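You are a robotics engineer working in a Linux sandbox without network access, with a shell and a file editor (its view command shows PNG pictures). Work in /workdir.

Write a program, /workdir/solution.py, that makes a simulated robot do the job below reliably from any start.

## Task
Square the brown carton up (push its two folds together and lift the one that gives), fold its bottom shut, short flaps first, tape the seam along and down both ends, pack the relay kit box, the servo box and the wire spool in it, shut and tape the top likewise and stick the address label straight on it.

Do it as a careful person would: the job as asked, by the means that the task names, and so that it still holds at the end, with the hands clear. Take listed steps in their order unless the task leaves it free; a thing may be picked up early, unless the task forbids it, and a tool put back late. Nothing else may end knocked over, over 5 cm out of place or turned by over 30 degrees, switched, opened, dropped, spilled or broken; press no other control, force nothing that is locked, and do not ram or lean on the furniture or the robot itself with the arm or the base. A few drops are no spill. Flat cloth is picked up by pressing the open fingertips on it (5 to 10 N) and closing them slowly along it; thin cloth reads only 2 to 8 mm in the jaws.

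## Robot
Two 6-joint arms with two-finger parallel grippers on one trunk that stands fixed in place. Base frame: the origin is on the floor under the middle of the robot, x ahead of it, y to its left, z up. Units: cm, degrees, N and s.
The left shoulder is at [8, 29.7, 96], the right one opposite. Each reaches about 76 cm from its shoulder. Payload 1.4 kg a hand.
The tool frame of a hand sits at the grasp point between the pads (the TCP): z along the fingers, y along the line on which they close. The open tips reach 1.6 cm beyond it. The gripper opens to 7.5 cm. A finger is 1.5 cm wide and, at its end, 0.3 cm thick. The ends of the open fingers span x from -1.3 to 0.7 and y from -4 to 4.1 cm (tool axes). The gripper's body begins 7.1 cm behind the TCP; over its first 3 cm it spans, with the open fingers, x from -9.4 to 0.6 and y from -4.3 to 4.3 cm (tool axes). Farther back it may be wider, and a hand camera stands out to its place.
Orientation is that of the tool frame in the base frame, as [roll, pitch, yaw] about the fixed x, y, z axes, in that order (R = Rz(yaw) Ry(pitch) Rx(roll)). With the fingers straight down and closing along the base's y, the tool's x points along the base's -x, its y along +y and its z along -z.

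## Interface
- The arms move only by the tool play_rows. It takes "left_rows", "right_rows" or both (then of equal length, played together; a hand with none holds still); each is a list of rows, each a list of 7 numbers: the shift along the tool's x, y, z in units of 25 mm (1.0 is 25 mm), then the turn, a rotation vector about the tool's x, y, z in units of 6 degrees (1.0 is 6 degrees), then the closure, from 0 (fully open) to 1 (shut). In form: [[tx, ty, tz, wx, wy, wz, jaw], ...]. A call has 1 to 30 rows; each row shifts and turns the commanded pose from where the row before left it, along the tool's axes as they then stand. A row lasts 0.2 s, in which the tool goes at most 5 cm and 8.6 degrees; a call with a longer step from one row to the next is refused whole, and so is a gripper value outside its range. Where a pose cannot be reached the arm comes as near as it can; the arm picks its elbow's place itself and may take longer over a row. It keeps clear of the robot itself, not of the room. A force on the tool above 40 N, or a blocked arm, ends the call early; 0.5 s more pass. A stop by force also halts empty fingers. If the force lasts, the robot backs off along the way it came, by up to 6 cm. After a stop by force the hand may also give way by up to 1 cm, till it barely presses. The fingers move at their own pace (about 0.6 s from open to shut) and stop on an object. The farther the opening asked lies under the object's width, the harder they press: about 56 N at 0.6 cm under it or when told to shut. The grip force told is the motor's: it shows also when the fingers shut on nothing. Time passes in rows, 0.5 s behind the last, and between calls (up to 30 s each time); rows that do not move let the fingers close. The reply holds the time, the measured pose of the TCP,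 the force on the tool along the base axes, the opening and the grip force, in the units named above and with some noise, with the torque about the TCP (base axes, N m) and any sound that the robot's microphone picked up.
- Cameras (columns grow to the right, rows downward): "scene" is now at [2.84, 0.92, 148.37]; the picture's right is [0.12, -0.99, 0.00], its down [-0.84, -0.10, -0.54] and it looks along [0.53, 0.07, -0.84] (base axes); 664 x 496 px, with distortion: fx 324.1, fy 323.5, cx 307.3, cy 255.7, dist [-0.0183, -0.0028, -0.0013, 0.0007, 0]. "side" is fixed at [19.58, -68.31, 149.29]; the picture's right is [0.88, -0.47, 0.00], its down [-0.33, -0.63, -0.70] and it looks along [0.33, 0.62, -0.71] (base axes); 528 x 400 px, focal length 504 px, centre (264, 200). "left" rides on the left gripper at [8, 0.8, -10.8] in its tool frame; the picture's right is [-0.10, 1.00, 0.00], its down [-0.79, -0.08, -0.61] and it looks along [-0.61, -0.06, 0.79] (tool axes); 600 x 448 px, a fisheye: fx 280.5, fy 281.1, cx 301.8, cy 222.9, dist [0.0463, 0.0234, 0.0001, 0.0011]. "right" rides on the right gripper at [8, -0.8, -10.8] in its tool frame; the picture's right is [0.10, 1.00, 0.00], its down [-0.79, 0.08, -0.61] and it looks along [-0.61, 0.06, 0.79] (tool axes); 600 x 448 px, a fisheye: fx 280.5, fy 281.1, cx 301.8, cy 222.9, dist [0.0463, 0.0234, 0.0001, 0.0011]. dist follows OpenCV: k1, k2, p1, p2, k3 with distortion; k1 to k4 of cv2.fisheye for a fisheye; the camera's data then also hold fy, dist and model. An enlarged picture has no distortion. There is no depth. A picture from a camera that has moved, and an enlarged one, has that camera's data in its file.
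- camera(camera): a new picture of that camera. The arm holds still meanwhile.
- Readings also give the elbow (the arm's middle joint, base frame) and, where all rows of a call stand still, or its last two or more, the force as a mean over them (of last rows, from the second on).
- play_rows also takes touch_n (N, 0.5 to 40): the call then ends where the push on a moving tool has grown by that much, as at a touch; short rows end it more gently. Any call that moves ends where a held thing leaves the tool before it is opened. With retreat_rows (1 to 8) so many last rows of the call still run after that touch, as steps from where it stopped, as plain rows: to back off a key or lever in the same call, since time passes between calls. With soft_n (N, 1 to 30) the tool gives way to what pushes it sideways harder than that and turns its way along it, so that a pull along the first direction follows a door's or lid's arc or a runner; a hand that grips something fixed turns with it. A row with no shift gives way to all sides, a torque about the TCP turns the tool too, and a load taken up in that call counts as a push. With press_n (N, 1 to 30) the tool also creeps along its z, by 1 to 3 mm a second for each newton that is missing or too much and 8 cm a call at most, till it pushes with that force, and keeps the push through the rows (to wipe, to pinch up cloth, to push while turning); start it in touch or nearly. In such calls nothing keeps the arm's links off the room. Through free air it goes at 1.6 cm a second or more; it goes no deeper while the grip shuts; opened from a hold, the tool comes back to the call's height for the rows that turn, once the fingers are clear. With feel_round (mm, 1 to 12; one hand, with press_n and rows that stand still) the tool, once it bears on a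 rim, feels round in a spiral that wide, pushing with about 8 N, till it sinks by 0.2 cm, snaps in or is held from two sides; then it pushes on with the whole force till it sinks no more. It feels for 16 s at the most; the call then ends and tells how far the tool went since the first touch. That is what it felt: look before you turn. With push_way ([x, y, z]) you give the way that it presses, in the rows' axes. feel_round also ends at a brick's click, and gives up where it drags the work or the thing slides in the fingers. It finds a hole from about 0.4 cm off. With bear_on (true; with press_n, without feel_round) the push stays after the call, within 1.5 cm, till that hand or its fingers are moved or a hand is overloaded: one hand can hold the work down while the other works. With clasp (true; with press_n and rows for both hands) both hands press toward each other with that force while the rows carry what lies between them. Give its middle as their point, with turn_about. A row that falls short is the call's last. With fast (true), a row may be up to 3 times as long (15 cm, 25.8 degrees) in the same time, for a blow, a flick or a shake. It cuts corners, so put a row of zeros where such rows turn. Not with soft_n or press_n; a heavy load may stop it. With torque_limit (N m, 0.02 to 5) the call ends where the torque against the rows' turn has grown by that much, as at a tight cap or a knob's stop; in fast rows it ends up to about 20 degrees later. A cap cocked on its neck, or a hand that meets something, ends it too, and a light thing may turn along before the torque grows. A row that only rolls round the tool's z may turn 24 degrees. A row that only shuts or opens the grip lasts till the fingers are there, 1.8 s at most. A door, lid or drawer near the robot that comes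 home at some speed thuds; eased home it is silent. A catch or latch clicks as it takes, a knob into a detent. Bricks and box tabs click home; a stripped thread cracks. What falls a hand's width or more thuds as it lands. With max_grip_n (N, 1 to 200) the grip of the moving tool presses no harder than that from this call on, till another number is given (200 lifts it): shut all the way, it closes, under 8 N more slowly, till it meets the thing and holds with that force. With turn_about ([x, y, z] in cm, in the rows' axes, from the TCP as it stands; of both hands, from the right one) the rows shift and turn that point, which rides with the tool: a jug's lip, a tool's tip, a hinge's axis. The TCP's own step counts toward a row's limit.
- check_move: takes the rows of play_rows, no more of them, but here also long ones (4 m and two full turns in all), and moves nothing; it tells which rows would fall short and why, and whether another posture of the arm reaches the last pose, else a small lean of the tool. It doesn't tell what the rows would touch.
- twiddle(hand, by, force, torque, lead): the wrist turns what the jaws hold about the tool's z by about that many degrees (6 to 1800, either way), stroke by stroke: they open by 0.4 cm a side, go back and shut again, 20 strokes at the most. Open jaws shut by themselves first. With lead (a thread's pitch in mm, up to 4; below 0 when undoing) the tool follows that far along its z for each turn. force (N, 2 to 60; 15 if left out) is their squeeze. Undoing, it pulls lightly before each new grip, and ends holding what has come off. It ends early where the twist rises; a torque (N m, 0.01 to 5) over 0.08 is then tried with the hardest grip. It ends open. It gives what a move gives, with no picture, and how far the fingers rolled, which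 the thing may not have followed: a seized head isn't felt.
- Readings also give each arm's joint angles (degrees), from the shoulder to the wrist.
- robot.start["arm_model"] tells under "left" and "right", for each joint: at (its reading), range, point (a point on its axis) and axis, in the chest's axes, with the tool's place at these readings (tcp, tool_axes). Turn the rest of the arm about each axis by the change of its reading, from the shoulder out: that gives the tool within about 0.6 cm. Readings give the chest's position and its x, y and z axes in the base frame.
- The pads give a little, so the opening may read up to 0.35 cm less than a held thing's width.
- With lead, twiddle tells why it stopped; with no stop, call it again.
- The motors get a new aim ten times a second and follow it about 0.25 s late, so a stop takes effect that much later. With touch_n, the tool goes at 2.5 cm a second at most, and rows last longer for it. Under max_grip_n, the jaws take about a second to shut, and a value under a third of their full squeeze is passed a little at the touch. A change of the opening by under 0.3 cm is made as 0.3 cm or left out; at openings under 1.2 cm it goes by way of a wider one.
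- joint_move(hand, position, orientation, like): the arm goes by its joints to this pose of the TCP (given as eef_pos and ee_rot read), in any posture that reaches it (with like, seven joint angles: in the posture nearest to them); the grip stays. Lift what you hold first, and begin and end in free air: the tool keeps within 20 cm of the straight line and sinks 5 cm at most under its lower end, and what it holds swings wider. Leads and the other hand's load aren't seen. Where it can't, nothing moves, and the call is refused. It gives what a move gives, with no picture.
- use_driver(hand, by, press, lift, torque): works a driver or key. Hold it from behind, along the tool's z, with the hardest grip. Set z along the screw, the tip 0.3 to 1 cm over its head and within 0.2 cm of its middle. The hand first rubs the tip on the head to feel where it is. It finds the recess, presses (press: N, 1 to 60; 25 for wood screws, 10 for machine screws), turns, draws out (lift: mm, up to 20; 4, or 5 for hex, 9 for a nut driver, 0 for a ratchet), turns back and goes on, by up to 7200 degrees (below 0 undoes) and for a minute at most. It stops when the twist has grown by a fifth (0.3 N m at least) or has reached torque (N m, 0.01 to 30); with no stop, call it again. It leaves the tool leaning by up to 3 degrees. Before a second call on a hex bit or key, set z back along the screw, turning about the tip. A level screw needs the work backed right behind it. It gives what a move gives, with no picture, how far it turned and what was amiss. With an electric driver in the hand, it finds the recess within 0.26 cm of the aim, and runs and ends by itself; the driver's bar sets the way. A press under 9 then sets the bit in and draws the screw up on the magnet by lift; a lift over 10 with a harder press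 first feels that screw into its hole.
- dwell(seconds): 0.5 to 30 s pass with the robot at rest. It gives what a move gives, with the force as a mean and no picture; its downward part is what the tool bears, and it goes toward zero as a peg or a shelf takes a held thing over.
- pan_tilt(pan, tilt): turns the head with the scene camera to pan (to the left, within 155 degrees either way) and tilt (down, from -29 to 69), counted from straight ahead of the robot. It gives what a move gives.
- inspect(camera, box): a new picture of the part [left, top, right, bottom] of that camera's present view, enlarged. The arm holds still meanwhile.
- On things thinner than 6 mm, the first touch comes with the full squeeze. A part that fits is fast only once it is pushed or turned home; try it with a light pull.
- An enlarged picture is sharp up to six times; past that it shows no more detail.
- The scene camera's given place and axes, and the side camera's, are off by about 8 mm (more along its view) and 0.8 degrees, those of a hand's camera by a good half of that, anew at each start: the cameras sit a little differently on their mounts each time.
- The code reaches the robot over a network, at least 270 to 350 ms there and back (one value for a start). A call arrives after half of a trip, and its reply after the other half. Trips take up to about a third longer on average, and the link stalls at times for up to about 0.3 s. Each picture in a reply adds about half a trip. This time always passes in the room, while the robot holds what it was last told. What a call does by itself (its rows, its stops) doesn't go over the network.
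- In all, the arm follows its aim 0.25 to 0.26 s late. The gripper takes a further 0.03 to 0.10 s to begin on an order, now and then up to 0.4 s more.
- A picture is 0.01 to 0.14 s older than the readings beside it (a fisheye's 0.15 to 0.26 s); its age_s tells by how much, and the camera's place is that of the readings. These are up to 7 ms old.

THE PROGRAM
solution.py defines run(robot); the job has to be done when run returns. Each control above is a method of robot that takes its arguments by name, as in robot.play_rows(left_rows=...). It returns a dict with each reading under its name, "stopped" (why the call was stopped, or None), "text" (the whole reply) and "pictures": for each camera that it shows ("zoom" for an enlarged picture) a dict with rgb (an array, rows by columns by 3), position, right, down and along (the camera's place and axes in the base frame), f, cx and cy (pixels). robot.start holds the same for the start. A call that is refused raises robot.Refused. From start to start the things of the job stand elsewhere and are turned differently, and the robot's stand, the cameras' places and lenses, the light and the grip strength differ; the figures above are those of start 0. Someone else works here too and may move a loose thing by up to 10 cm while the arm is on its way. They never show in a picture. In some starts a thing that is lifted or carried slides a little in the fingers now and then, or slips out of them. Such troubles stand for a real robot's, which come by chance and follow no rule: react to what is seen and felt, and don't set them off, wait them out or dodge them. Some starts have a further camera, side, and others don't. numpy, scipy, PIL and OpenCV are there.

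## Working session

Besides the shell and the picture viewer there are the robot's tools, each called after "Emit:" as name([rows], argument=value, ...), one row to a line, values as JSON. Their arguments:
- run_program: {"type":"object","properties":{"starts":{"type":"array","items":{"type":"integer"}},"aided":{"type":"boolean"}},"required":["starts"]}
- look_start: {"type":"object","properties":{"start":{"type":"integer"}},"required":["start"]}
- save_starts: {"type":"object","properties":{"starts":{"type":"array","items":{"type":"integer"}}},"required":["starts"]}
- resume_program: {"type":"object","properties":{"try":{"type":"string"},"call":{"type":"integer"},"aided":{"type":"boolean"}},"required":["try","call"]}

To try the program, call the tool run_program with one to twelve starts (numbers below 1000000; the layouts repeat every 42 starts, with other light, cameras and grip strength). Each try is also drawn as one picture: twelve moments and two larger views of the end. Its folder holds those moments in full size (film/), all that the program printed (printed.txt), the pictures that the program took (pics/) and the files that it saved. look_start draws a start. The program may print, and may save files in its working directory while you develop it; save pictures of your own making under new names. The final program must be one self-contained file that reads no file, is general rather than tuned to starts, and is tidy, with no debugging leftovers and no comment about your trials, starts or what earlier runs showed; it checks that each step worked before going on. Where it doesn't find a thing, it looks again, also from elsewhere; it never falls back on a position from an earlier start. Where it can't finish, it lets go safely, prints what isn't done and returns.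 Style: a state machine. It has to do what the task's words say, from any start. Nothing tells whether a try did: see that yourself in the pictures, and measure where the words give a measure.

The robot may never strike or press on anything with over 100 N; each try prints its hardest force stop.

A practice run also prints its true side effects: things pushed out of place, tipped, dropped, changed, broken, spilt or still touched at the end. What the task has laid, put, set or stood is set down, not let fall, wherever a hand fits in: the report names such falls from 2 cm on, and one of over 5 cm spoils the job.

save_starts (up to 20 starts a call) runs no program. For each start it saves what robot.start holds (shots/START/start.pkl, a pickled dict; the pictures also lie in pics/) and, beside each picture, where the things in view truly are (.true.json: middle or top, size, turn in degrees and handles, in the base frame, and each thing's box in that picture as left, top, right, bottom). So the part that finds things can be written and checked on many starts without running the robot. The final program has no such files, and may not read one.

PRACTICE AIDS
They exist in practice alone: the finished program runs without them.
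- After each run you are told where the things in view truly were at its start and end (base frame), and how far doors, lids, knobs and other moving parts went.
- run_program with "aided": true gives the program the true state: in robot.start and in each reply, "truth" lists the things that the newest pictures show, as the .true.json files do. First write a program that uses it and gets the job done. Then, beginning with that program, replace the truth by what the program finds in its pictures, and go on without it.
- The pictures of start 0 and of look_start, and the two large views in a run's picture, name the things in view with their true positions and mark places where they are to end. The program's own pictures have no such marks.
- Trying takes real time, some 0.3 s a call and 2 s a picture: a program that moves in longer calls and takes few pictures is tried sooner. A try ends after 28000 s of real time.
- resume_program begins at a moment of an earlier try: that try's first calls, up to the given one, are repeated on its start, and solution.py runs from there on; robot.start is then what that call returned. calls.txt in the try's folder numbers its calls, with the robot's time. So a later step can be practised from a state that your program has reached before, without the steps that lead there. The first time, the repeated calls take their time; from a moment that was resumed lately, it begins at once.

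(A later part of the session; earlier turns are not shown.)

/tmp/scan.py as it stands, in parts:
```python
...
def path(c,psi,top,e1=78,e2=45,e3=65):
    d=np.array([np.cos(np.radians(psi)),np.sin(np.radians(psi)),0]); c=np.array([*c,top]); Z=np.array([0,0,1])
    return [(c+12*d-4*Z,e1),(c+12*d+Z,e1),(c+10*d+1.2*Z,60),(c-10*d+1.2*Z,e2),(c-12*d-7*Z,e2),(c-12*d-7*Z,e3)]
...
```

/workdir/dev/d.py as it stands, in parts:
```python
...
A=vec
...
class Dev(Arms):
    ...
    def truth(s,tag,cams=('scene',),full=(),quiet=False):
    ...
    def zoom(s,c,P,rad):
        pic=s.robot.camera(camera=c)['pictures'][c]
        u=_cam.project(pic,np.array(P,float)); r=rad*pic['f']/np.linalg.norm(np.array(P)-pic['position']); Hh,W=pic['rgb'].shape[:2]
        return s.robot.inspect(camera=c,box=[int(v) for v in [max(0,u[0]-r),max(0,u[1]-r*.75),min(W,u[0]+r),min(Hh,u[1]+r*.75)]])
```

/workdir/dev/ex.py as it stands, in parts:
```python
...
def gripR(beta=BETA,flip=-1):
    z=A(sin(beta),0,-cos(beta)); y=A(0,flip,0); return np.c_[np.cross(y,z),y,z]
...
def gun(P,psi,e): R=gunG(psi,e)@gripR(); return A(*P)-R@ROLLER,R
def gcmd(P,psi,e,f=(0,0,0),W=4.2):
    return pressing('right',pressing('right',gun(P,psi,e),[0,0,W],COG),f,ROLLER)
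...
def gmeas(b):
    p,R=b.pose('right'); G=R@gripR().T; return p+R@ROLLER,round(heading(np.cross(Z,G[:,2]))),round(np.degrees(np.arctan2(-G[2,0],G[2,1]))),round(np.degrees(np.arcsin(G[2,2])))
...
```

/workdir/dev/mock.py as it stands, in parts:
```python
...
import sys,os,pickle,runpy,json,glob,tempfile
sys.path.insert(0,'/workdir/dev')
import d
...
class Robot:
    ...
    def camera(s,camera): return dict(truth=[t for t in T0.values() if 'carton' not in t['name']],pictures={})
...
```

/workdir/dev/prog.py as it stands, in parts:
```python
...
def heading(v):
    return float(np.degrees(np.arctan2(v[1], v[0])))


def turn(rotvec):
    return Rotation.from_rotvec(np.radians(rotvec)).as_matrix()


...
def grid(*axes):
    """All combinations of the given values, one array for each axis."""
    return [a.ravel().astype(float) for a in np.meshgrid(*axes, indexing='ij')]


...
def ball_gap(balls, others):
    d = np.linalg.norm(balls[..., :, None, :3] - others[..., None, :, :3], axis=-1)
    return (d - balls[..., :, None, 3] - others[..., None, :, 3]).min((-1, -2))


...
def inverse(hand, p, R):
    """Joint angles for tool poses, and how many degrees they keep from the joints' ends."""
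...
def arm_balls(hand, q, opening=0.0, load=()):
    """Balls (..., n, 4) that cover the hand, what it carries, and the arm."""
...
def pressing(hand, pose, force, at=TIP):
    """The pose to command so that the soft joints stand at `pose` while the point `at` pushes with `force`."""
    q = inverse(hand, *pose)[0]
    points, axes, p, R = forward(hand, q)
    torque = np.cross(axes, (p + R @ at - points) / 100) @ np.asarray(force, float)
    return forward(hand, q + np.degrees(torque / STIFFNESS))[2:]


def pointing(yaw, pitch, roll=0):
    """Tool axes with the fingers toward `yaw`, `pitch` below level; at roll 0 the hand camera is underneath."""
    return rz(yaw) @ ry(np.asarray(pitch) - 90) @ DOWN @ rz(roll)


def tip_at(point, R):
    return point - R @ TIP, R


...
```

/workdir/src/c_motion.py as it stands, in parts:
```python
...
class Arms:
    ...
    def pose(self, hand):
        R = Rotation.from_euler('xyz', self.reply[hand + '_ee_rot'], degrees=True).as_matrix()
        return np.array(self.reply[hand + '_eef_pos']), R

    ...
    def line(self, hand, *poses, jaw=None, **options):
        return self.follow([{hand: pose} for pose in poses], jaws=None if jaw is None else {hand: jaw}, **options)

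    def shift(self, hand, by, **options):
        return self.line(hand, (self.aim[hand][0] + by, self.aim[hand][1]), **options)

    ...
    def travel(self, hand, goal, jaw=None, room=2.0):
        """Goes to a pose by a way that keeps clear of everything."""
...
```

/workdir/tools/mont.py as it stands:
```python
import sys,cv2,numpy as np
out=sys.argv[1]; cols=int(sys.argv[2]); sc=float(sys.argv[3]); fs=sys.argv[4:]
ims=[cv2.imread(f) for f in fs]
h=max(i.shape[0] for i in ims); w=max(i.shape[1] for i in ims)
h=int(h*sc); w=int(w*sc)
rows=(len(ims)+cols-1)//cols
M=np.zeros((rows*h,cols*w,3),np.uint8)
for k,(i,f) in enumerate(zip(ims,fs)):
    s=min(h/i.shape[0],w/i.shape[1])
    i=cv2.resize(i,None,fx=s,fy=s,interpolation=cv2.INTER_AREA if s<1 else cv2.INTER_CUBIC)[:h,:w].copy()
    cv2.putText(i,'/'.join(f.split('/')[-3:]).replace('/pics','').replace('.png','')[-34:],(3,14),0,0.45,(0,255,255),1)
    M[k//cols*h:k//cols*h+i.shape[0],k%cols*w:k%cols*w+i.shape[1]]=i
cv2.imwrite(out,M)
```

Emit:
resume_program(try="039_start11", call=197, aided=true)

```text
start 11: the program ran to its end; ended at 517 s after 43 calls; force stops 0; side effects: post carton back bottom is still touched; post carton front bottom is still touched; post gun is still touched; picture: runs/043_start11/film.png
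truly, at the start (base frame, cm): brown carton middle [44.5, -8.5, 74.2], turned -90.0 degrees; relay kit box middle [50.6, 24.2, 75.5], turned -28.0 degrees; brown carton inside top [40.0, -8.5, 81.8], turned -90.0 degrees; servo box middle [30.6, 17.1, 75.7], turned 8.0 degrees; wire spool middle [39.3, 26.0, 75.6], turned 77.0 degrees; address label middle [55.5, 12.5, 81.5], turned -90.0 degrees; brown carton left bottom flap middle [36.0, -5.5, 74.8], turned to 0.0 degrees (shut 90.0, open 0.0); brown carton front bottom flap middle [35.6, -8.5, 74.2], turned to 0.0 degrees (shut 90.0, open 0.0); brown carton left wall middle [44.5, -5.5, 74.8], turned to 2.0 degrees (shut 90.0, open 0.0); brown carton back bottom flap middle [35.6, -23.5, 75.1], turned to 0.0 degrees (shut 90.0, open 0.0); brown carton right bottom flap middle [36.0, -26.5, 74.4], turned to -0.0 degrees (shut 90.0, open 0.0); brown carton back wall middle [44.5, -23.5, 75.1], turned to 178.0 degrees (shut 90.0, open 0.0); brown carton left top flap middle [53.0, -5.5, 74.8], turned to 0.0 degrees (shut 90.0, open 0.0); brown carton right wall middle [44.5, -26.5, 74.4], turned to 2.0 degrees (shut 90.0, open 0.0); brown carton front top flap middle [53.4, -8.5, 74.2], turned to 0.0 degrees (shut 90.0, open 0.0); label feeder middle [58.1, 12.5, 77.7], turned -90.0 degrees
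truly, at the end (base frame, cm): brown carton middle [41.3, -19.5, 86.6], turned -44.0 degrees; relay kit box middle [50.6, 24.2, 75.5], turned -28.0 degrees; brown carton inside top [46.5, -13.9, 91.1], turned -44.0 degrees; servo box middle [30.6, 17.1, 75.7], turned 8.0 degrees; wire spool middle [39.3, 26.0, 75.6], turned 77.0 degrees; address label middle [55.5, 12.5, 81.5], turned -90.0 degrees; brown carton left bottom flap middle [41.6, -9.3, 91.2], turned to 91.6 degrees (shut 90.0, open 0.0); brown carton left wall middle [38.9, -6.6, 86.6], turned to 89.5 degrees (shut 90.0, open 0.0); brown carton back bottom flap middle [49.3, -11.2, 91.7], turned to 90.0 degrees (shut 90.0, open 0.0); red tape gun middle [45.4, -12.3, 106.9], turned -49.0 degrees; brown carton front bottom flap middle [43.9, -16.7, 91.7], turned to 90.4 degrees (shut 90.0, open 0.0); brown carton back wall middle [51.9, -8.4, 86.6], turned to 90.5 degrees (shut 90.0, open 0.0); brown carton right bottom flap middle [51.6, -18.7, 91.2], turned to 91.4 degrees (shut 90.0, open 0.0); brown carton left top flap middle [38.9, -6.6, 78.1], turned to 0.9 degrees (shut 90.0, open 0.0); brown carton back top flap middle [51.9, -8.5, 77.8], turned to 0.3 degrees (shut 90.0, open 0.0); brown carton front top flap middle [41.4, -19.4, 77.8], turned to 2.5 degrees (shut 90.0, open 0.0)
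truly, parts that move: brown carton left bottom flap turns from 90 (shut) to 0 (open) degrees: 0 at the start, 0 to 91.6 on the way, 91.6 at the end; brown carton front bottom flap turns from 90 (shut) to 0 (open) degrees: 0 at the start, 0 to 90.4 on the way, 90.4 at the end; brown carton left wall turns from 90 (shut) to 0 (open) degrees: 2 at the start, 2 to 89.5 on the way, 89.5 at the end; brown carton back bottom flap turns from 90 (shut) to 0 (open) degrees: 0 at the start, 0 to 90 on the way, 90 at the end; brown carton right bottom flap turns from 90 (shut) to 0 (open) degrees: -0 at the start, -0 to 91.5 on the way, 91.4 at the end; brown carton back wall turns from 90 (shut) to 0 (open) degrees: 178 at the start, 90.5 to 178 on the way, 90.5 at the end; brown carton left top flap turns from 90 (shut) to 0 (open) degrees: 0 at the start, 0 to 1 on the way, 0.9 at the end; brown carton right wall turns from 90 (shut) to 0 (open) degrees: 2 at the start, 2 to 89.5 on the way, 89.5 at the end
] err [-0.3  -0.33  1.24] [-1.1 -0.6 -0.6] F [-0.4, 1.0, 5.3] w 7.49
.5 bbf:69 fbf:77 lbf:89 lw:90 rbf:91 c [ 46.6 -14.   86.6] ax [0. 0. 1.] L 137 Lz 0.00
 l t=473 tip [ 42.5  -10.35  94.87] err [ 0.07 -0.93  2.09] [-2.7 -2.6 -1.3] F [0.3, -0.7, 7.9] w 4.9
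f6 bbf:79 fbf:86 lbf:90 lw:90 rbf:91 c [ 46.6 -14.   86.6] ax [0. 0. 1.] L 137 Lz 0.00
 l t=476 tip [42.44 -9.85 93.71] err [ 0.88 -1.62  2.84] [-4.9 -5.  -1.8] F [-3.4, 2.7, 7.3] w 4.9
f12 bbf:86 fbf:90 lbf:90 lw:90 rbf:91 c [ 46.6 -14.   86.6] ax [0. 0. 1.] L 137 Lz 0.00
 l t=478 tip [42.01 -9.41 92.85] err [ 1.45 -2.44  3.75] [-7.4 -6.7 -2.5] F [-2.9, 3.1, 12.2] w 4.9
f18 bbf:87 fbf:90 lbf:91 lw:90 rbf:91 c [ 46.6 -14.   86.6] ax [0. 0. 1.] L 137 Lz 0.00
 l t=481 tip [41.85 -9.36 92.48] err [ 2.37 -3.73  4.98] [-11.3  -9.2  -3.1] F [-1.3, 2.1, 17.9] w 4.9
ready bbf:87 fbf:90 lbf:91 lw:90 rbf:91 c [ 46.6 -14.   86.6] ax [0. 0. 1.] L 137 Lz 0.00
    true (array([-20.54,   1.48,  -4.5 ]), (156.0, 93, 89)) meas [-15.1    0.7   -3.97] (-40, 89, 0) [11.4, -3.8, 0.2]
  | heard: rip
press bbf:87 fbf:90 lbf:91 lw:89 rbf:91 c [ 46.6 -14.   86.6] ax [0. 0. 1.] L 137 Lz -0.00
    true (array([-18.06,   1.79,  -4.39]), (170.0, 91, 89)) meas [-13.98   0.97  -3.83] (-40, 88, 0) [13.2, -5.5, 0.0]
up bbf:88 fbf:90 lbf:91 lw:90 rbf:91 c [ 46.6 -14.   86.6] ax [0. 0. 1.] L 137 Lz -0.00
    true (array([-18.33,  -0.21,   0.35]), (125.0, 92, 90)) meas [-13.37   1.41   0.72] (-40, 88, -1) [-8.1, 0.4, -9.6]
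  | heard: rip
edge bbf:88 fbf:90 lbf:91 lw:90 rbf:91 c [ 46.6 -14.   86.6] ax [0. 0. 1.] L 137 Lz 0.00
    true (array([-14.12,   1.73,   1.25]), (164.0, 92, 89)) meas [-9.65  0.86  1.85] (-39, 88, 0) [6.6, -1.0, -2.6]
over bbf:88 fbf:90 lbf:91 lw:90 rbf:91 c [ 46.6 -14.   86.6] ax [0. 0. 1.] L 137 Lz 0.00
    true (array([-9.57,  0.33,  1.57]), (-45.0, 71, 89)) meas [-10.62   1.32   2.63] (-40, 68, 0) [7.7, -0.1, 1.7]
  | heard: rip
down bbf:90 fbf:90 lbf:92 lw:90 rbf:91 c [ 46.6 -14.   86.6] ax [0. 0. 1.] L 137 Lz 0.00
    true (array([-9.91,  1.36,  1.5 ]), (-42.0, 55, 90)) meas [-10.67   2.35   2.56] (-41, 52, 0) [3.7, 0.1, 5.9]
top bbf:90 fbf:90 lbf:92 lw:90 rbf:91 c [ 46.6 -14.   86.6] ax [0. 0. 1.] L 137 Lz 0.00
    true (array([-6.08,  1.23,  1.58]), (-43.0, 49, 90)) meas [-6.62  2.24  2.62] (-41, 46, 0) [4.3, 0.8, 5.9]
  | heard: rip
top bbf:90 fbf:90 ftf:2 lbf:92 lw:90 rbf:91 C [41.3, -19.5, 86.6]
    true (array([-4.57, -0.91,  1.71]), (-49.0, 47, 89)) meas [-4.73  0.19  2.76] (-46, 45, 1) [13.9, -2.6, 2.9]
```

```bash
cd /workdir; head -4 runs/043_start11/printed.txt; python3 tools/mont.py view/m.png 4 0.8 runs/043_start11/pics/*left.png runs/043_start11/pics/*zoom.png $(ls runs/043_start11/pics/*side.png | tail -1)
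```

```text
up bbf:47 fbf:53 lbf:89 lw:87 rbf:92 C [41.6, -19.1, 86.6]
2.5 bbf:56 fbf:63 lbf:89 lw:87 rbf:92 c [ 47.1 -13.7  86.6] ax [0. 0. 1.] L 138 Lz 0.00
 l t=470 tip [42.11 -9.72 95.97] err [-0.3  -0.33  1.24] [-1.1 -0.6 -0.6] F [-0.4, 1.0, 5.3] w 7.49
.5 bbf:69 fbf:77 lbf:89 lw:90 rbf:91 c [ 46.6 -14.   86.6] ax [0. 0. 1.] L 137 Lz 0.00
```

View /workdir/view/m.png

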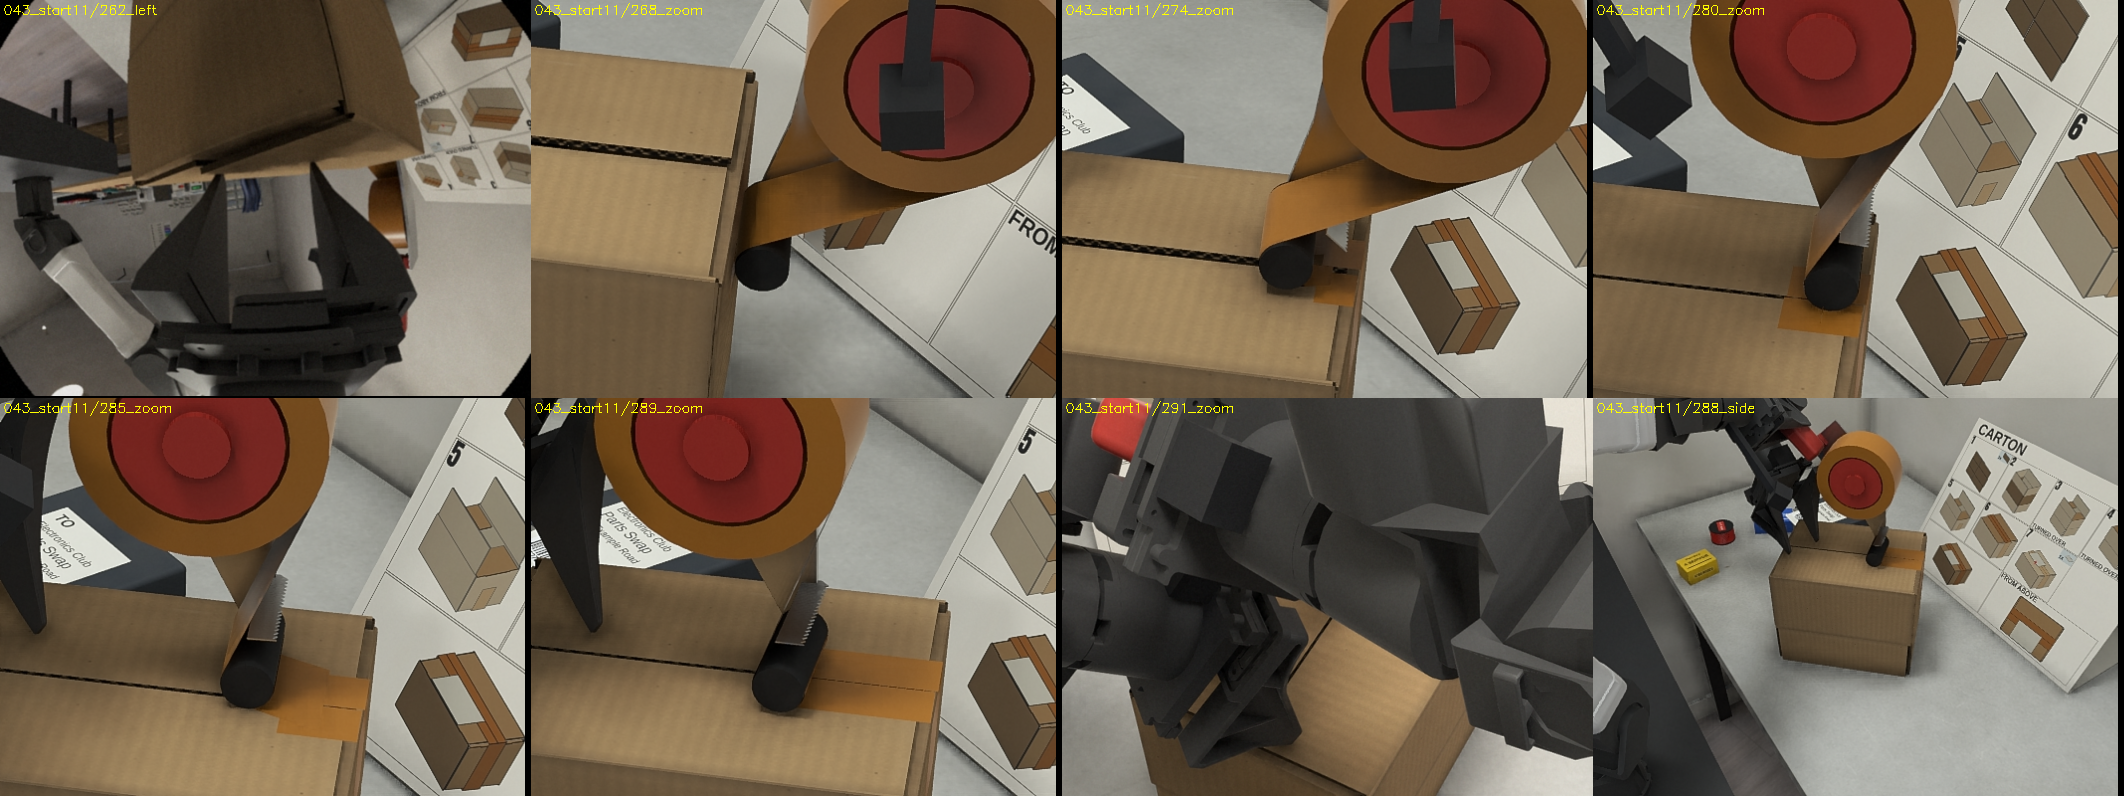

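```bash
cd /workdir
cat >> dev/ex.py <<'E'

def gtrue(b):
    t=b.T.get('red tape gun')
    if not t: return None
    H=np.array(t['handles'][0]); d=np.array(t['centre'])-H; G0=b.pose('right')[1]@gripR().T
    def res(v):
        G=turn(v)@G0; hd=A(cos(t['yaw']),sin(t['yaw']),0)
        return np.r_[(G@A(9.4,1.8,0)-d)/.05,(G[2,2]-cos(t['tilt']))/.006,np.cross(hd,G[:,0])[2]/.006,v/10]
    G=turn(optimize.least_squares(res,np.zeros(3)).x)@G0
    return H+G@A(23.45,-2.2,0),round(heading(np.cross(Z,G[:,2]))),round(np.degrees(np.arctan2(-G[2,0],G[2,1]))),round(np.degrees(np.arcsin(G[2,2])))
E
grep -n "" runs/043_start11/calls.txt | sed -n '197,225p' | cut -d: -f2 | tr '\n' ';'
cat > solution.py <<'E'
import sys; sys.path.insert(0,'/workdir/dev')
from ex import *
def run(robot):
    b=Dev(robot); c,a,d=A(46.6,-14,86.6),Z,-rz(-43)@X; psi=heading(-d); w=np.cross(Z,-d); top=A(c[0],c[1],92.2)
    def rep(tag,pic=False):
        b.truth(tag,('side',)); g=gtrue(b); m=gmeas(b); L=lambda P:A((P-top)@d,(P-top)@w,P[2]-92.2)
        print('    true',g and (L(g[0]),g[1:]),'meas',L(m[0]),m[1:],b.reply['right_force'])
        if pic: b.zoom('side',m[0]+[0,0,1],14)
    def C(s,z,e,f=(0,0,0)):
        t=np.clip((80-e)/30,0,1.5); off=A(-.6,1.3,-.7)*(1-t)+A(-1.4,.1,-1.3)*t-1.0*w
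        return gcmd(top+s*d+[0,0,z]-off,psi+2,e-3,f)
    def G(*a,**k): b.line('right',C(*a),**k)
    G(-12.1,-1,92,3*d,step=.5); rep('up')
    G(-12.1,2.7,90,step=.5); rep('edge',1)
    G(-9.5,2.7,85,step=.5); rep('over')
    G(-8.5,1.5,80,[0,0,-6],step=.5); rep('down',1)
    G(-2,1.5,75,[0,0,-7],step=.7); rep('top')
    R=pointing(psi-35,35); P=top+6.3*d
    b.line('left',tip_at(P+[0,0,.5],R),step=.5); b.line('left',tip_at(P+[0,0,3],R),step=.5); rep('released',1)
    R2=pointing(psi-70,35); P2=top+1*d+6*w
    b.line('left',tip_at(P+7*w+[0,0,3],R),tip_at(P2+[0,0,3],R2),step=1.5,jaw=.7); b.line('left',pressing('left',tip_at(P2+[0,0,.5],R2),[0,0,-12]),step=.5); rep('side')
    G(8.5,1.5,45,[0,0,-7],step=.7); rep('top',1)
    G(11.5,1.5,42,[0,0,-3],step=.5); rep('edge')
    G(13,0.5,40,step=.5); rep('off')
    G(12.1,-1.5,40,-4*d,step=.5); rep('wall',1)
    G(12.1,-6,40,-4*d,step=.5); rep('wall',1)
    for e in (50,60,70,80):
        G(12.1,-6,e,-4*d,step=.5); rep('cut%d'%e,e>55)
E
python3 dev/mock.py runs/043_start11 | grep -i -E "margin|error|line"
```

```text
197 461.3 s play_rows;198 463.7 s play_rows;199 466.1 s play_rows;200 466.5 s camera;201 468.7 s play_rows;202 470.5 s play_rows;203 470.9 s camera;204 473.0 s play_rows;205 473.5 s camera;206 475.8 s play_rows;207 476.2 s camera;208 478.4 s play_rows;209 478.9 s camera;210 481.1 s play_rows;211 481.5 s camera;212 482.1 s camera;213 483.7 s play_rows;214 484.1 s camera;215 487.0 s play_rows;216 487.3 s camera;217 487.9 s camera;218 488.4 s inspect;219 491.4 s play_rows;220 491.8 s camera;221 494.2 s play_rows;222 494.6 s camera;223 495.1 s camera;224 495.6 s inspect;225 499.9 s play_rows;MARGIN left -44.8
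MARGIN left -42.4
```

```bash
cd /workdir; cat > /tmp/f.py <<'E'
import sys; sys.path.insert(0,'/workdir/dev')
from ex import *
import ex
GB2=np.array([(x,0,0,2) for x in (-4.8,-2,5)]+[(12.6+2.8*cos(a),3.2+2.8*sin(a),0,3.1) for a in range(0,360,60)]+[(19.5,-1,0,2.9),(23.45,-2.2,1.7,1.3),(23.45,-2.2,-1.7,1.3),(8,-1,-2,1.5)],float)
load=np.c_[(GB2[:,:3]-[UG,0,0])@gripR(),GB2[:,3]]
for ztop in (92.2,84.9):
 for c in ((46.6,-14),(42,-8)):
  for psi in (-60,-45,-30,-15):
    d=-rz(psi)@X; w=np.cross(Z,-d); top=A(*c,ztop)
    path=[(-12.1,-5,92),(-12.1,2.7,90),(-2,1.5,75),(3,1.5,60),(8.5,1.5,45),(13,.5,40),(12.1,-6,40),(12.1,-6,55),(12.1,-6,70)]
    P=[gun(top+s*d+[0,0,z],psi,e) for s,z,e in path]; q,m=inverse('right',np.array([p for p,_ in P]),np.array([R for _,R in P]))
    B=arm_balls('right',q,2.2,load); sweep=B[2:].reshape(-1,4)
    s,yo,pit,roll=grid(range(-8,9,2),range(0,100,10),range(20,61,10),range(-60,61,30)); R=pointing(psi-yo,pit,roll); p=top+s[:,None]*d+6*w-R@TIP
    ql,ml=inverse('left',p,R); ok=np.flatnonzero(ml>8); L=arm_balls('left',ql[ok],0)
    g=np.minimum(ball_gap(L[:,22:],sweep),2*ball_gap(L[:,:22],sweep)); g=np.minimum(g,2*gap(L[:,22:],[Box(top-[0,0,9],[10.8,7.8,9],rz(psi))])); i=g.argsort()[::-1][:2]
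    print(ztop,c,psi,m.round(0),'plate',gap(B,[PLATE]).min().round(1),[(round(g[k],1),s[ok[k]],yo[ok[k]],pit[ok[k]],roll[ok[k]],round(ml[ok[k]])) for k in i])
E
python3 /tmp/f.py
```

```text
92.2 (46.6, -14) -60 [53. 55. 70. 60. 39. 30. 31. 43. 57.] plate 9.9 [(1.0, 8.0, 30.0, 20.0, -60.0, 27), (1.0, 8.0, 30.0, 30.0, -60.0, 35)]
92.2 (46.6, -14) -45 [40. 39. 67. 58. 52. 40. 41. 43. 46.] plate 9.9 [(6.4, 6.0, 60.0, 20.0, -60.0, 14), (6.3, 6.0, 50.0, 20.0, -60.0, 25)]
92.2 (46.6, -14) -30 [29. -1. 47. 54. 39. 35. 22. 30. 39.] plate 8.9 [(7.2, 6.0, 70.0, 20.0, -30.0, 23), (7.2, 6.0, 80.0, 20.0, -30.0, 19)]
92.2 (46.6, -14) -15 [-21. -48.  30.  43.  34.  26.  11.  25.  38.] plate 7.6 [(8.3, -6.0, 70.0, 20.0, -60.0, 23), (7.6, -8.0, 60.0, 20.0, -60.0, 34)]
92.2 (42, -8) -60 [61. 64. 69. 48. 30. 24. 24. 34. 46.] plate 9.5 [(0.8, 8.0, 30.0, 20.0, 0.0, 25), (0.5, 6.0, 30.0, 20.0, 0.0, 26)]
92.2 (42, -8) -45 [47. 49. 67. 61. 41. 32. 33. 45. 52.] plate 9.5 [(5.1, 8.0, 40.0, 20.0, -60.0, 28), (5.0, 8.0, 50.0, 20.0, -30.0, 22)]
92.2 (42, -8) -30 [35. 33. 60. 54. 45. 41. 32. 37. 41.] plate 9.5 [(7.6, -8.0, 60.0, 20.0, -60.0, 28), (7.6, -6.0, 60.0, 20.0, -60.0, 27)]
92.2 (42, -8) -15 [21. -9. 40. 52. 36. 30. 16. 26. 36.] plate 8.4 [(9.3, -8.0, 80.0, 20.0, -60.0, 20), (8.6, -6.0, 80.0, 20.0, -60.0, 23)]
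84.9 (46.6, -14) -60 [53. 55. 53. 51. 39. 30. 31. 43. 46.] plate 6.4 [(3.0, 8.0, 30.0, 20.0, -60.0, 27), (2.9, 8.0, 30.0, 20.0, -30.0, 28)]
84.9 (46.6, -14) -45 [40. 41. 54. 42. 38. 40. 33. 32. 33.] plate 4.3 [(6.4, 6.0, 50.0, 20.0, -60.0, 25), (6.3, 6.0, 60.0, 20.0, -30.0, 20)]
84.9 (46.6, -14) -30 [29. 30. 47. 37. 24. 21. 11. 16. 24.] plate 3.8 [(7.2, 6.0, 70.0, 20.0, -30.0, 23), (7.2, 6.0, 80.0, 20.0, -30.0, 19)]
84.9 (46.6, -14) -15 [  6. -14.  30.  39.  17.   9.  -5.   8.  23.] plate 4.7 [(8.5, -8.0, 70.0, 20.0, -60.0, 14), (8.3, -6.0, 70.0, 20.0, -60.0, 30)]
84.9 (42, -8) -60 [48. 61. 52. 48. 30. 24. 24. 34. 46.] plate 3.0 [(1.7, 8.0, 30.0, 20.0, 0.0, 25), (1.4, 8.0, 20.0, 20.0, -30.0, 32)]
84.9 (42, -8) -45 [47. 49. 50. 45. 41. 32. 33. 42. 39.] plate 2.2 [(5.5, 8.0, 50.0, 20.0, -30.0, 22), (5.1, 8.0, 40.0, 20.0, -60.0, 28)]
84.9 (42, -8) -30 [35. 37. 52. 38. 31. 32. 24. 24. 27.] plate 2.2 [(8.3, -6.0, 70.0, 20.0, -60.0, 15), (7.6, -8.0, 60.0, 20.0, -60.0, 28)]
84.9 (42, -8) -15 [26. 27. 40. 35. 19. 15.  3. 11. 21.] plate 2.3 [(9.3, -8.0, 80.0, 20.0, -60.0, 23), (8.6, -6.0, 80.0, 20.0, -60.0, 23)]
```

```bash
cd /workdir; sed -i 's/R2=pointing(psi-70,35); P2=top+1\*d+6\*w/R2=pointing(psi-50,25,-40); P2=top+6*d+6*w/; s/tip_at(P+7\*w+\[0,0,3\],R),tip_at(P2+\[0,0,3\],R2),step=1.5,jaw=.7/tip_at(P2+[0,0,3],R2),step=1.,jaw=1/' solution.py; python3 dev/mock.py runs/043_start11 487 | grep -i -E "margin|error|line"
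```

```text
(no output)
```

Emit:
resume_program(try="043_start11", call=215, aided=true)

```text
start 11: the program ran to its end; ended at 560 s after 52 calls; force stops 0; side effects: post carton back bottom is still touched; post gun is still touched; picture: runs/044_start11/film.png
truly, at the start (base frame, cm): brown carton middle [44.5, -8.5, 74.2], turned -90.0 degrees; relay kit box middle [50.6, 24.2, 75.5], turned -28.0 degrees; brown carton inside top [40.0, -8.5, 81.8], turned -90.0 degrees; servo box middle [30.6, 17.1, 75.7], turned 8.0 degrees; wire spool middle [39.3, 26.0, 75.6], turned 77.0 degrees; address label middle [55.5, 12.5, 81.5], turned -90.0 degrees; brown carton left bottom flap middle [36.0, -5.5, 74.8], turned to 0.0 degrees (shut 90.0, open 0.0); brown carton front bottom flap middle [35.6, -8.5, 74.2], turned to 0.0 degrees (shut 90.0, open 0.0); brown carton left wall middle [44.5, -5.5, 74.8], turned to 2.0 degrees (shut 90.0, open 0.0); brown carton back bottom flap middle [35.6, -23.5, 75.1], turned to 0.0 degrees (shut 90.0, open 0.0); brown carton right bottom flap middle [36.0, -26.5, 74.4], turned to -0.0 degrees (shut 90.0, open 0.0); brown carton back wall middle [44.5, -23.5, 75.1], turned to 178.0 degrees (shut 90.0, open 0.0); brown carton left top flap middle [53.0, -5.5, 74.8], turned to 0.0 degrees (shut 90.0, open 0.0); brown carton right wall middle [44.5, -26.5, 74.4], turned to 2.0 degrees (shut 90.0, open 0.0); brown carton front top flap middle [53.4, -8.5, 74.2], turned to 0.0 degrees (shut 90.0, open 0.0); label feeder middle [58.1, 12.5, 77.7], turned -90.0 degrees
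truly, at the end (base frame, cm): brown carton middle [42.0, -19.9, 86.6], turned -42.0 degrees; relay kit box middle [50.6, 24.2, 75.5], turned -28.0 degrees; brown carton inside top [47.1, -14.2, 91.1], turned -42.0 degrees; servo box middle [30.6, 17.1, 75.7], turned 8.0 degrees; wire spool middle [39.3, 26.0, 75.6], turned 77.0 degrees; address label middle [55.5, 12.5, 81.5], turned -90.0 degrees; brown carton left bottom flap middle [42.0, -9.6, 91.3], turned to 90.8 degrees (shut 90.0, open 0.0); brown carton back bottom flap middle [49.8, -11.4, 91.7], turned to 90.4 degrees (shut 90.0, open 0.0); red tape gun middle [39.7, -6.1, 103.0], turned -19.0 degrees; brown carton back wall middle [52.3, -8.5, 86.6], turned to 90.5 degrees (shut 90.0, open 0.0); brown carton left wall middle [39.2, -7.1, 86.6], turned to 89.5 degrees (shut 90.0, open 0.0); brown carton front bottom flap middle [44.5, -17.0, 91.7], turned to 90.2 degrees (shut 90.0, open 0.0); brown carton right bottom flap middle [52.3, -18.8, 91.2], turned to 91.6 degrees (shut 90.0, open 0.0); brown carton left top flap middle [39.2, -7.1, 78.1], turned to 0.9 degrees (shut 90.0, open 0.0); brown carton back top flap middle [52.3, -8.5, 77.8], turned to 0.6 degrees (shut 90.0, open 0.0); brown carton right wall middle [55.1, -21.3, 86.6], turned to 89.5 degrees (shut 90.0, open 0.0)
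truly, parts that move: brown carton left bottom flap turns from 90 (shut) to 0 (open) degrees: 0 at the start, 0 to 94.4 on the way, 90.8 at the end; brown carton front bottom flap turns from 90 (shut) to 0 (open) degrees: 0 at the start, 0 to 90.6 on the way, 90.2 at the end; brown carton left wall turns from 90 (shut) to 0 (open) degrees: 2 at the start, 2 to 89.5 on the way, 89.5 at the end; brown carton back bottom flap turns from 90 (shut) to 0 (open) degrees: 0 at the start, 0 to 90.6 on the way, 90.4 at the end; brown carton right bottom flap turns from 90 (shut) to 0 (open) degrees: -0 at the start, -0 to 93.9 on the way, 91.6 at the end; brown carton back wall turns from 90 (shut) to 0 (open) degrees: 178 at the start, 90.5 to 178 on the way, 90.5 at the end; brown carton left top flap turns from 90 (shut) to 0 (open) degrees: 0 at the start, 0 to 1 on the way, 0.9 at the end; brown carton right wall turns from 90 (shut) to 0 (open) degrees: 2 at the start, 2 to 89.5 on the way, 89.5 at the end
0, 1) [5.2, -2.2, 7.8]
  | heard: rip, rip
top bbf:91 fbf:91 lbf:94 lw:89 rbf:94 c [ 46.8 -13.8  86.6] ax [0. 0. 1.] L 137 Lz 0.00
    true (array([-2.1 , -0.6 ,  1.16]), (-43, 75, 1)) meas [-3.12  0.26  1.83] (-41, 72, 1) [5.3, 0.0, 6.7]
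released bbf:90 fbf:90 lbf:93 lw:89 rbf:94 c [ 46.8 -13.8  86.6] ax [0. 0. 1.] L 137 Lz 0.00
    true (array([-2.01, -0.64,  1.13]), (-42, 76, 1)) meas [-3.14  0.23  1.84] (-41, 72, 1) [2.5, 0.0, 4.7]
side bbf:90 fbf:90 lbf:93 lw:89 rbf:94 c [ 46.6 -13.9  86.6] ax [0. 0. 1.] L 136 Lz 0.00
    true (array([-1.85, -0.67,  1.11]), (-43, 76, 1)) meas [-3.1   0.25  1.82] (-41, 73, 1) [-2.2, -0.9, 1.1]
  | heard: rip, rip, rip, rip, rip
top bbf:90 fbf:90 lbf:93 lw:89 rbf:94 c [ 46.6 -14.   86.6] ax [0. 0. 1.] L 137 Lz 0.00
    true (array([7.29, 0.56, 1.56]), (-42, 43, 1)) meas [7.01 1.48 2.7 ] (-41, 41, 1) [0.6, -2.0, 3.7]
  | heard: rip
edge bbf:90 fbf:90 lbf:93 lw:89 rbf:94 c [ 46.6 -14.   86.6] ax [0. 0. 1.] L 137 Lz 0.00
    true (array([11.44,  0.96,  0.47]), (-41, 42, 1)) meas [10.98  1.86  1.93] (-40, 40, 1) [-0.1, -3.6, -4.4]
off bbf:90 fbf:90 lbf:93 lw:89 rbf:94 c [ 46.6 -14.   86.6] ax [0. 0. 1.] L 137 Lz 0.00
    true (array([12.74,  1.59,  0.32]), (-41, 40, 0)) meas [12.51  2.39  1.65] (-40, 38, 0) [1.6, 0.0, -0.8]
wall bbf:90 fbf:90 lbf:92 lw:89 rbf:93 c [ 46.6 -14.   86.6] ax [0. 0. 1.] L 137 Lz 0.00
    true (array([11.4 ,  1.29, -1.21]), (-43, 39, -1)) meas [10.78  1.94  0.17] (-42, 37, 0) [-4.1, 1.1, -0.2]
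wall bbf:90 fbf:90 lbf:92 lw:89 rbf:93 c [ 46.8 -14.1  86.6] ax [0. 0. 1.] L 137 Lz 0.00
    true (array([11.32,  1.2 , -5.87]), (-43, 39, -1)) meas [10.73  1.88 -4.38] (-42, 37, 0) [-3.8, 2.0, 0.2]
  | heard: snap
cut50 bbf:90 fbf:90 lbf:92 lw:89 rbf:92 c [ 46.8 -14.1  86.6] ax [0. 0. 1.] L 137 Lz 0.00
    true (array([11.24,  1.14, -5.64]), (-42, 49, -1)) meas [10.38  1.92 -4.2 ] (-43, 47, -1) [-2.9, 2.9, -7.2]
cut60 bbf:90 fbf:90 lbf:91 lw:89 rbf:92 c [ 47.  -14.2  86.6] ax [0. 0. 1.] L 138 Lz 0.00
    true (array([11.3 ,  1.21, -5.15]), (-43, 59, -2)) meas [10.19  1.96 -3.87] (-42, 56, -2) [-1.8, 4.0, -7.5]
cut70 bbf:90 fbf:90 lbf:91 lw:89 rbf:92 c [ 47.2 -14.2  86.6] ax [0. 0. 1.] L 138 Lz 0.00
    true (array([11.66,  1.91, -4.47]), (-43, 69, -4)) meas [10.23  2.7  -3.35] (-42, 66, -4) [-3.7, 4.8, -4.2]
cut80 bbf:90 fbf:90 lbf:91 lw:89 rbf:92 c [ 47.2 -14.2  86.6] ax [0. 0. 1.] L 138 Lz 0.00
    true (array([11.79,  2.3 , -3.67]), (-43, 79, -5)) meas [10.11  3.12 -2.81] (-42, 76, -5) [-7.9, 2.0, -3.2]
```

```bash
cd /workdir; head -12 runs/044_start11/printed.txt; python3 tools/mont.py view/m.png 4 0.8 runs/044_start11/pics/*zoom.png
```

```text
up bbf:87 fbf:90 lbf:91 lw:89 rbf:91 c [ 46.6 -14.   86.6] ax [0. 0. 1.] L 137 Lz -0.00
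    true (array([-12.88,  -0.48,  -0.66]), (-41, 92, 1)) meas [-14.18   0.65  -0.25] (-41, 88, 0) [-0.2, 0.2, -9.7]
edge bbf:87 fbf:90 lbf:91 lw:89 rbf:91 c [ 46.6 -14.   86.6] ax [0. 0. 1.] L 137 Lz 0.00
    true (array([-12.03,  -0.22,   3.58]), (-39, 91, 0)) meas [-13.46   0.9    4.07] (-41, 87, -1) [-11.4, 1.9, -12.5]
over bbf:87 fbf:90 lbf:91 lw:89 rbf:91 c [ 46.6 -14.   86.6] ax [0. 0. 1.] L 137 Lz 0.00
    true (array([-8.77, -0.59,  2.68]), (-43, 88, 1)) meas [-10.17   0.31   3.27] (-40, 83, 0) [10.1, -1.3, 2.0]
  | heard: snap, rip
down bbf:90 fbf:91 lbf:94 lw:89 rbf:94 c [ 46.8 -13.8  86.6] ax [0. 0. 1.] L 137 Lz 0.00
    true (array([-7.3 , -0.94,  0.96]), (-43, 83, 1)) meas [-8.54 -0.2   1.54] (-41, 80, 1) [5.2, -2.2, 7.8]
  | heard: rip, rip
top bbf:91 fbf:91 lbf:94 lw:89 rbf:94 c [ 46.8 -13.8  86.6] ax [0. 0. 1.] L 137 Lz 0.00
    true (array([-2.1 , -0.6 ,  1.16]), (-43, 75, 1)) meas [-3.12  0.26  1.83] (-41, 72, 1) [5.3, 0.0, 6.7]
```

View /workdir/view/m.png

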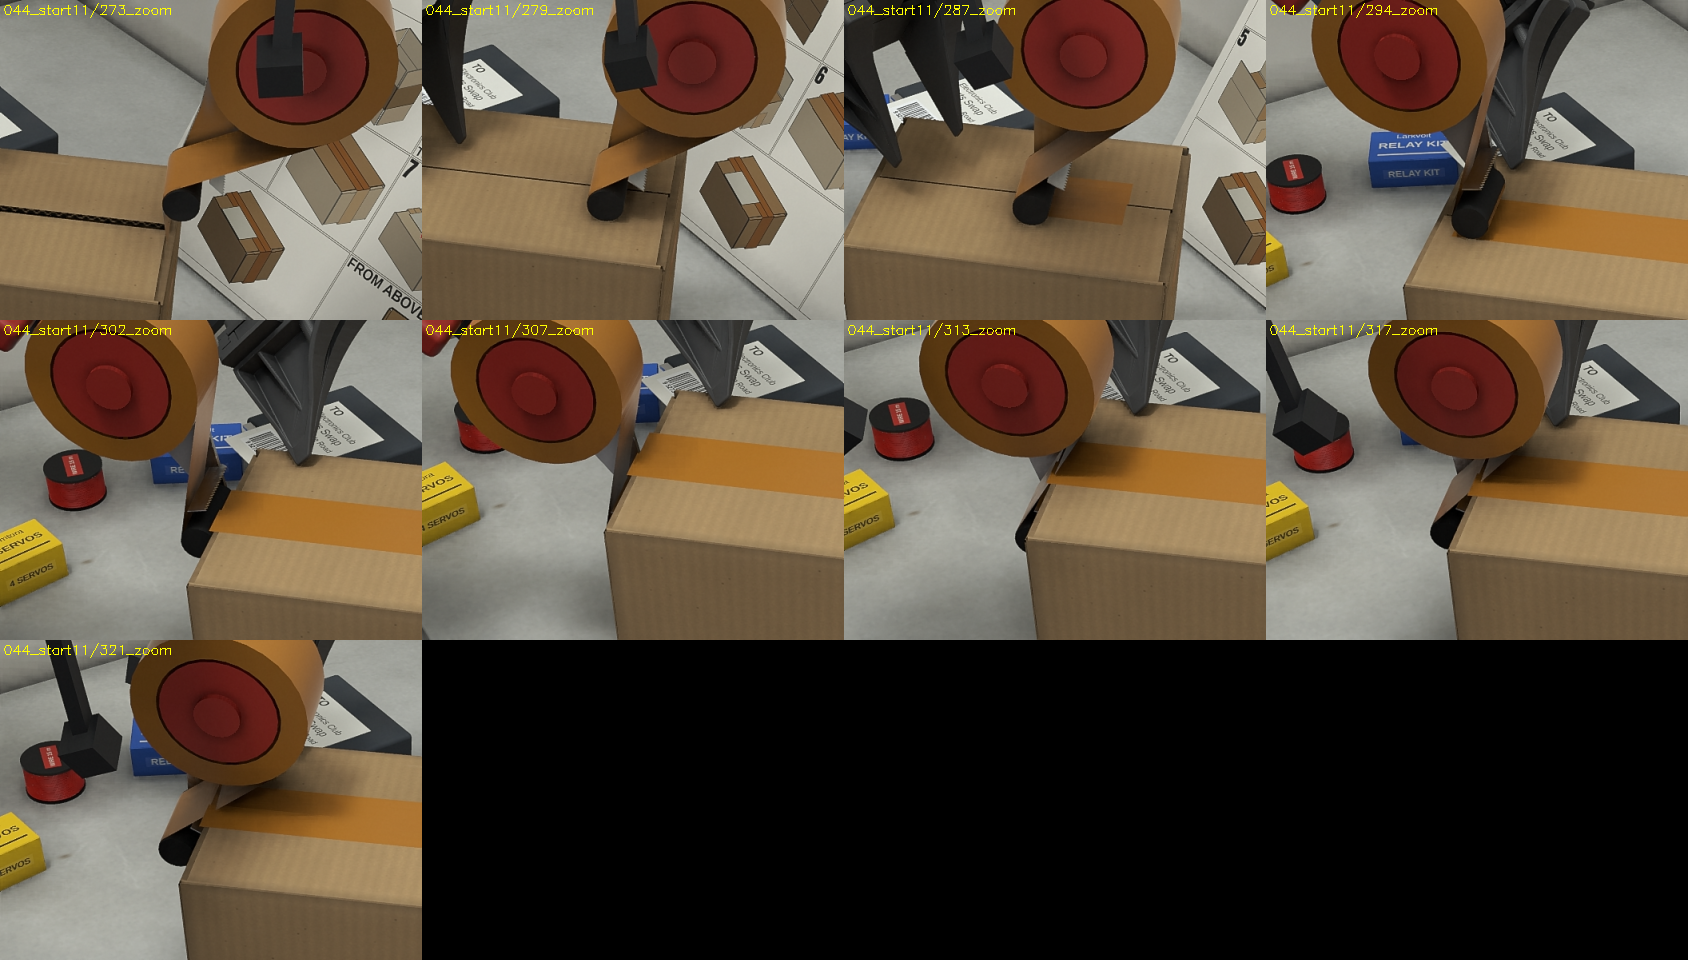

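```bash
cd /workdir
tail -5 runs/044_start11/calls.txt
cat > solution.py <<'E'
import sys; sys.path.insert(0,'/workdir/dev')
from ex import *
def run(robot):
    b=Dev(robot); c,a,d=A(47.2,-14.2,86.6),Z,-rz(-42)@X; psi=heading(-d); w=np.cross(Z,-d); top=A(c[0],c[1],92.2)
    b.shift('right',6*d+[0,0,4],step=1); b.shift('right',[0,0,8]); b.shift('left',[0,0,5])
    b.env['carton']=Box(c+[0,0,-3.5],[10.9,7.9,9.2],rz(psi))
    b.travel('left',tip_at(A(32,28,101),pointing(-20,60)))
    b.travel('right',gun(A(50,-45,100),-20,40))
    b.truth('',('scene','side')); b.zoom('scene',top-[0,0,3],17)
    for t in b.T.values():
        if 'tape' in t['name'] or 'inside' in t['name']: print(t)
    robot.camera(camera='right')
E
python3 dev/mock.py runs/044_start11 | grep -i -E "margin|error|line"
```

```text
263 555.5 s inspect
264 558.2 s play_rows
265 558.5 s camera
266 559.1 s camera
267 559.6 s inspectTraceback (most recent call last):
  File "/workdir/dev/mock.py", line 33, in <module>
    runpy.run_path('/workdir/solution.py')['run'](Robot())
    ~~~~~~~~~~~~~~~~~~~~~~~~~~~~~~~~~~~~~~~~~~~~~^^^^^^^^^
  File "/workdir/solution.py", line 8, in run
    b.travel('right',gun(A(50,-45,100),-20,40))
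    ~~~~~~~~^^^^^^^^^^^^^^^^^^^^^^^^^^^^^^^^^^^
  File "/workdir/dev/prog.py", line 307, in travel
    raise Failed('a pose is out of reach')
prog.Failed: a pose is out of reach
```

```bash
cd /workdir; sed -i 's/gun(A(50,-45,100),-20,40)/gun(A(50,-42,88),-30,60)/' solution.py; python3 dev/mock.py runs/044_start11 | grep -i -E "margin|error|line"
```

```text
(no output)
```

Emit:
resume_program(try="044_start11", call=264, aided=true)

```text
start 11: the program ran to its end; ended at 574 s after 10 calls; force stops 0; side effects: post gun is still touched; picture: runs/045_start11/film.png
truly, at the start (base frame, cm): brown carton middle [44.5, -8.5, 74.2], turned -90.0 degrees; relay kit box middle [50.6, 24.2, 75.5], turned -28.0 degrees; brown carton inside top [40.0, -8.5, 81.8], turned -90.0 degrees; servo box middle [30.6, 17.1, 75.7], turned 8.0 degrees; wire spool middle [39.3, 26.0, 75.6], turned 77.0 degrees; address label middle [55.5, 12.5, 81.5], turned -90.0 degrees; brown carton left bottom flap middle [36.0, -5.5, 74.8], turned to 0.0 degrees (shut 90.0, open 0.0); brown carton front bottom flap middle [35.6, -8.5, 74.2], turned to 0.0 degrees (shut 90.0, open 0.0); brown carton left wall middle [44.5, -5.5, 74.8], turned to 2.0 degrees (shut 90.0, open 0.0); brown carton back bottom flap middle [35.6, -23.5, 75.1], turned to 0.0 degrees (shut 90.0, open 0.0); brown carton right bottom flap middle [36.0, -26.5, 74.4], turned to -0.0 degrees (shut 90.0, open 0.0); brown carton back wall middle [44.5, -23.5, 75.1], turned to 178.0 degrees (shut 90.0, open 0.0); brown carton left top flap middle [53.0, -5.5, 74.8], turned to 0.0 degrees (shut 90.0, open 0.0); brown carton right wall middle [44.5, -26.5, 74.4], turned to 2.0 degrees (shut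 90.0, open 0.0); brown carton front top flap middle [53.4, -8.5, 74.2], turned to 0.0 degrees (shut 90.0, open 0.0); label feeder middle [58.1, 12.5, 77.7], turned -90.0 degrees
truly, at the end (base frame, cm): brown carton middle [42.1, -19.8, 86.6], turned -42.0 degrees; relay kit box middle [50.6, 24.2, 75.5], turned -28.0 degrees; brown carton inside top [47.2, -14.1, 91.1], turned -42.0 degrees; servo box middle [30.6, 17.1, 75.7], turned 8.0 degrees; wire spool middle [39.3, 26.0, 75.6], turned 77.0 degrees; address label middle [55.5, 12.5, 81.5], turned -90.0 degrees; red tape gun middle [44.7, -40.9, 99.5], turned -40.0 degrees; brown carton front bottom flap middle [44.6, -17.0, 91.7], turned to 90.2 degrees (shut 90.0, open 0.0); brown carton right bottom flap middle [52.4, -18.7, 91.2], turned to 91.6 degrees (shut 90.0, open 0.0); brown carton right wall middle [55.2, -21.2, 86.6], turned to 89.4 degrees (shut 90.0, open 0.0); brown carton back bottom flap middle [49.9, -11.3, 91.7], turned to 90.4 degrees (shut 90.0, open 0.0); brown carton left bottom flap middle [42.1, -9.6, 91.3], turned to 90.6 degrees (shut 90.0, open 0.0); brown carton front top flap middle [42.1, -19.8, 77.8], turned to 1.2 degrees (shut 90.0, open 0.0); brown carton right top flap middle [55.2, -21.3, 78.2], turned to 0.0 degrees (shut 90.0, open 0.0); brown carton left wall middle [39.3, -7.0, 86.6], turned to 89.4 degrees (shut 90.0, open 0.0); brown carton back wall middle [52.4, -8.4, 86.6], turned to 90.6 degrees (shut 90.0, open 0.0)
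truly, parts that move: brown carton left bottom flap turns from 90 (shut) to 0 (open) degrees: 0 at the start, 0 to 94.4 on the way, 90.6 at the end; brown carton front bottom flap turns from 90 (shut) to 0 (open) degrees: 0 at the start, 0 to 90.6 on the way, 90.2 at the end; brown carton left wall turns from 90 (shut) to 0 (open) degrees: 2 at the start, 2 to 89.4 on the way, 89.4 at the end; brown carton back bottom flap turns from 90 (shut) to 0 (open) degrees: 0 at the start, 0 to 90.6 on the way, 90.4 at the end; brown carton right bottom flap turns from 90 (shut) to 0 (open) degrees: -0 at the start, -0 to 93.9 on the way, 91.6 at the end; brown carton back wall turns from 90 (shut) to 0 (open) degrees: 178 at the start, 90.6 to 178 on the way, 90.6 at the end; brown carton left top flap turns from 90 (shut) to 0 (open) degrees: 0 at the start, 0 to 0.9 on the way, 0.9 at the end; brown carton right wall turns from 90 (shut) to 0 (open) degrees: 2 at the start, 2 to 89.4 on the way, 89.4 at the end
 bbf:90 fbf:90 lbf:91 lw:89 rbf:92 c [ 47.2 -14.1  86.6] ax [0. 0. 1.] L 138 Lz 0.00
{'name': 'brown carton inside', 'top': [47.2, -14.1, 91.1], 'size': [19.8, 13.8], 'yaw': -42.0}
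{'name': 'red tape gun', 'centre': [44.7, -41.0, 99.5], 'size': [30.7, 12.5, 5.8], 'yaw': -40.0, 'tilt': 87, 'foot_top_z': [82.8, 116.2], 'handles': [[40.8, -38.0, 107.6]]}
```

```bash
cd /workdir; python3 tools/mont.py view/m.png 2 1.3 runs/045_start11/pics/*zoom.png runs/045_start11/pics/*side.png runs/045_start11/pics/*right.png $(ls runs/045_start11/pics/*scene.png | head -1)
```

```text
(no output)
```

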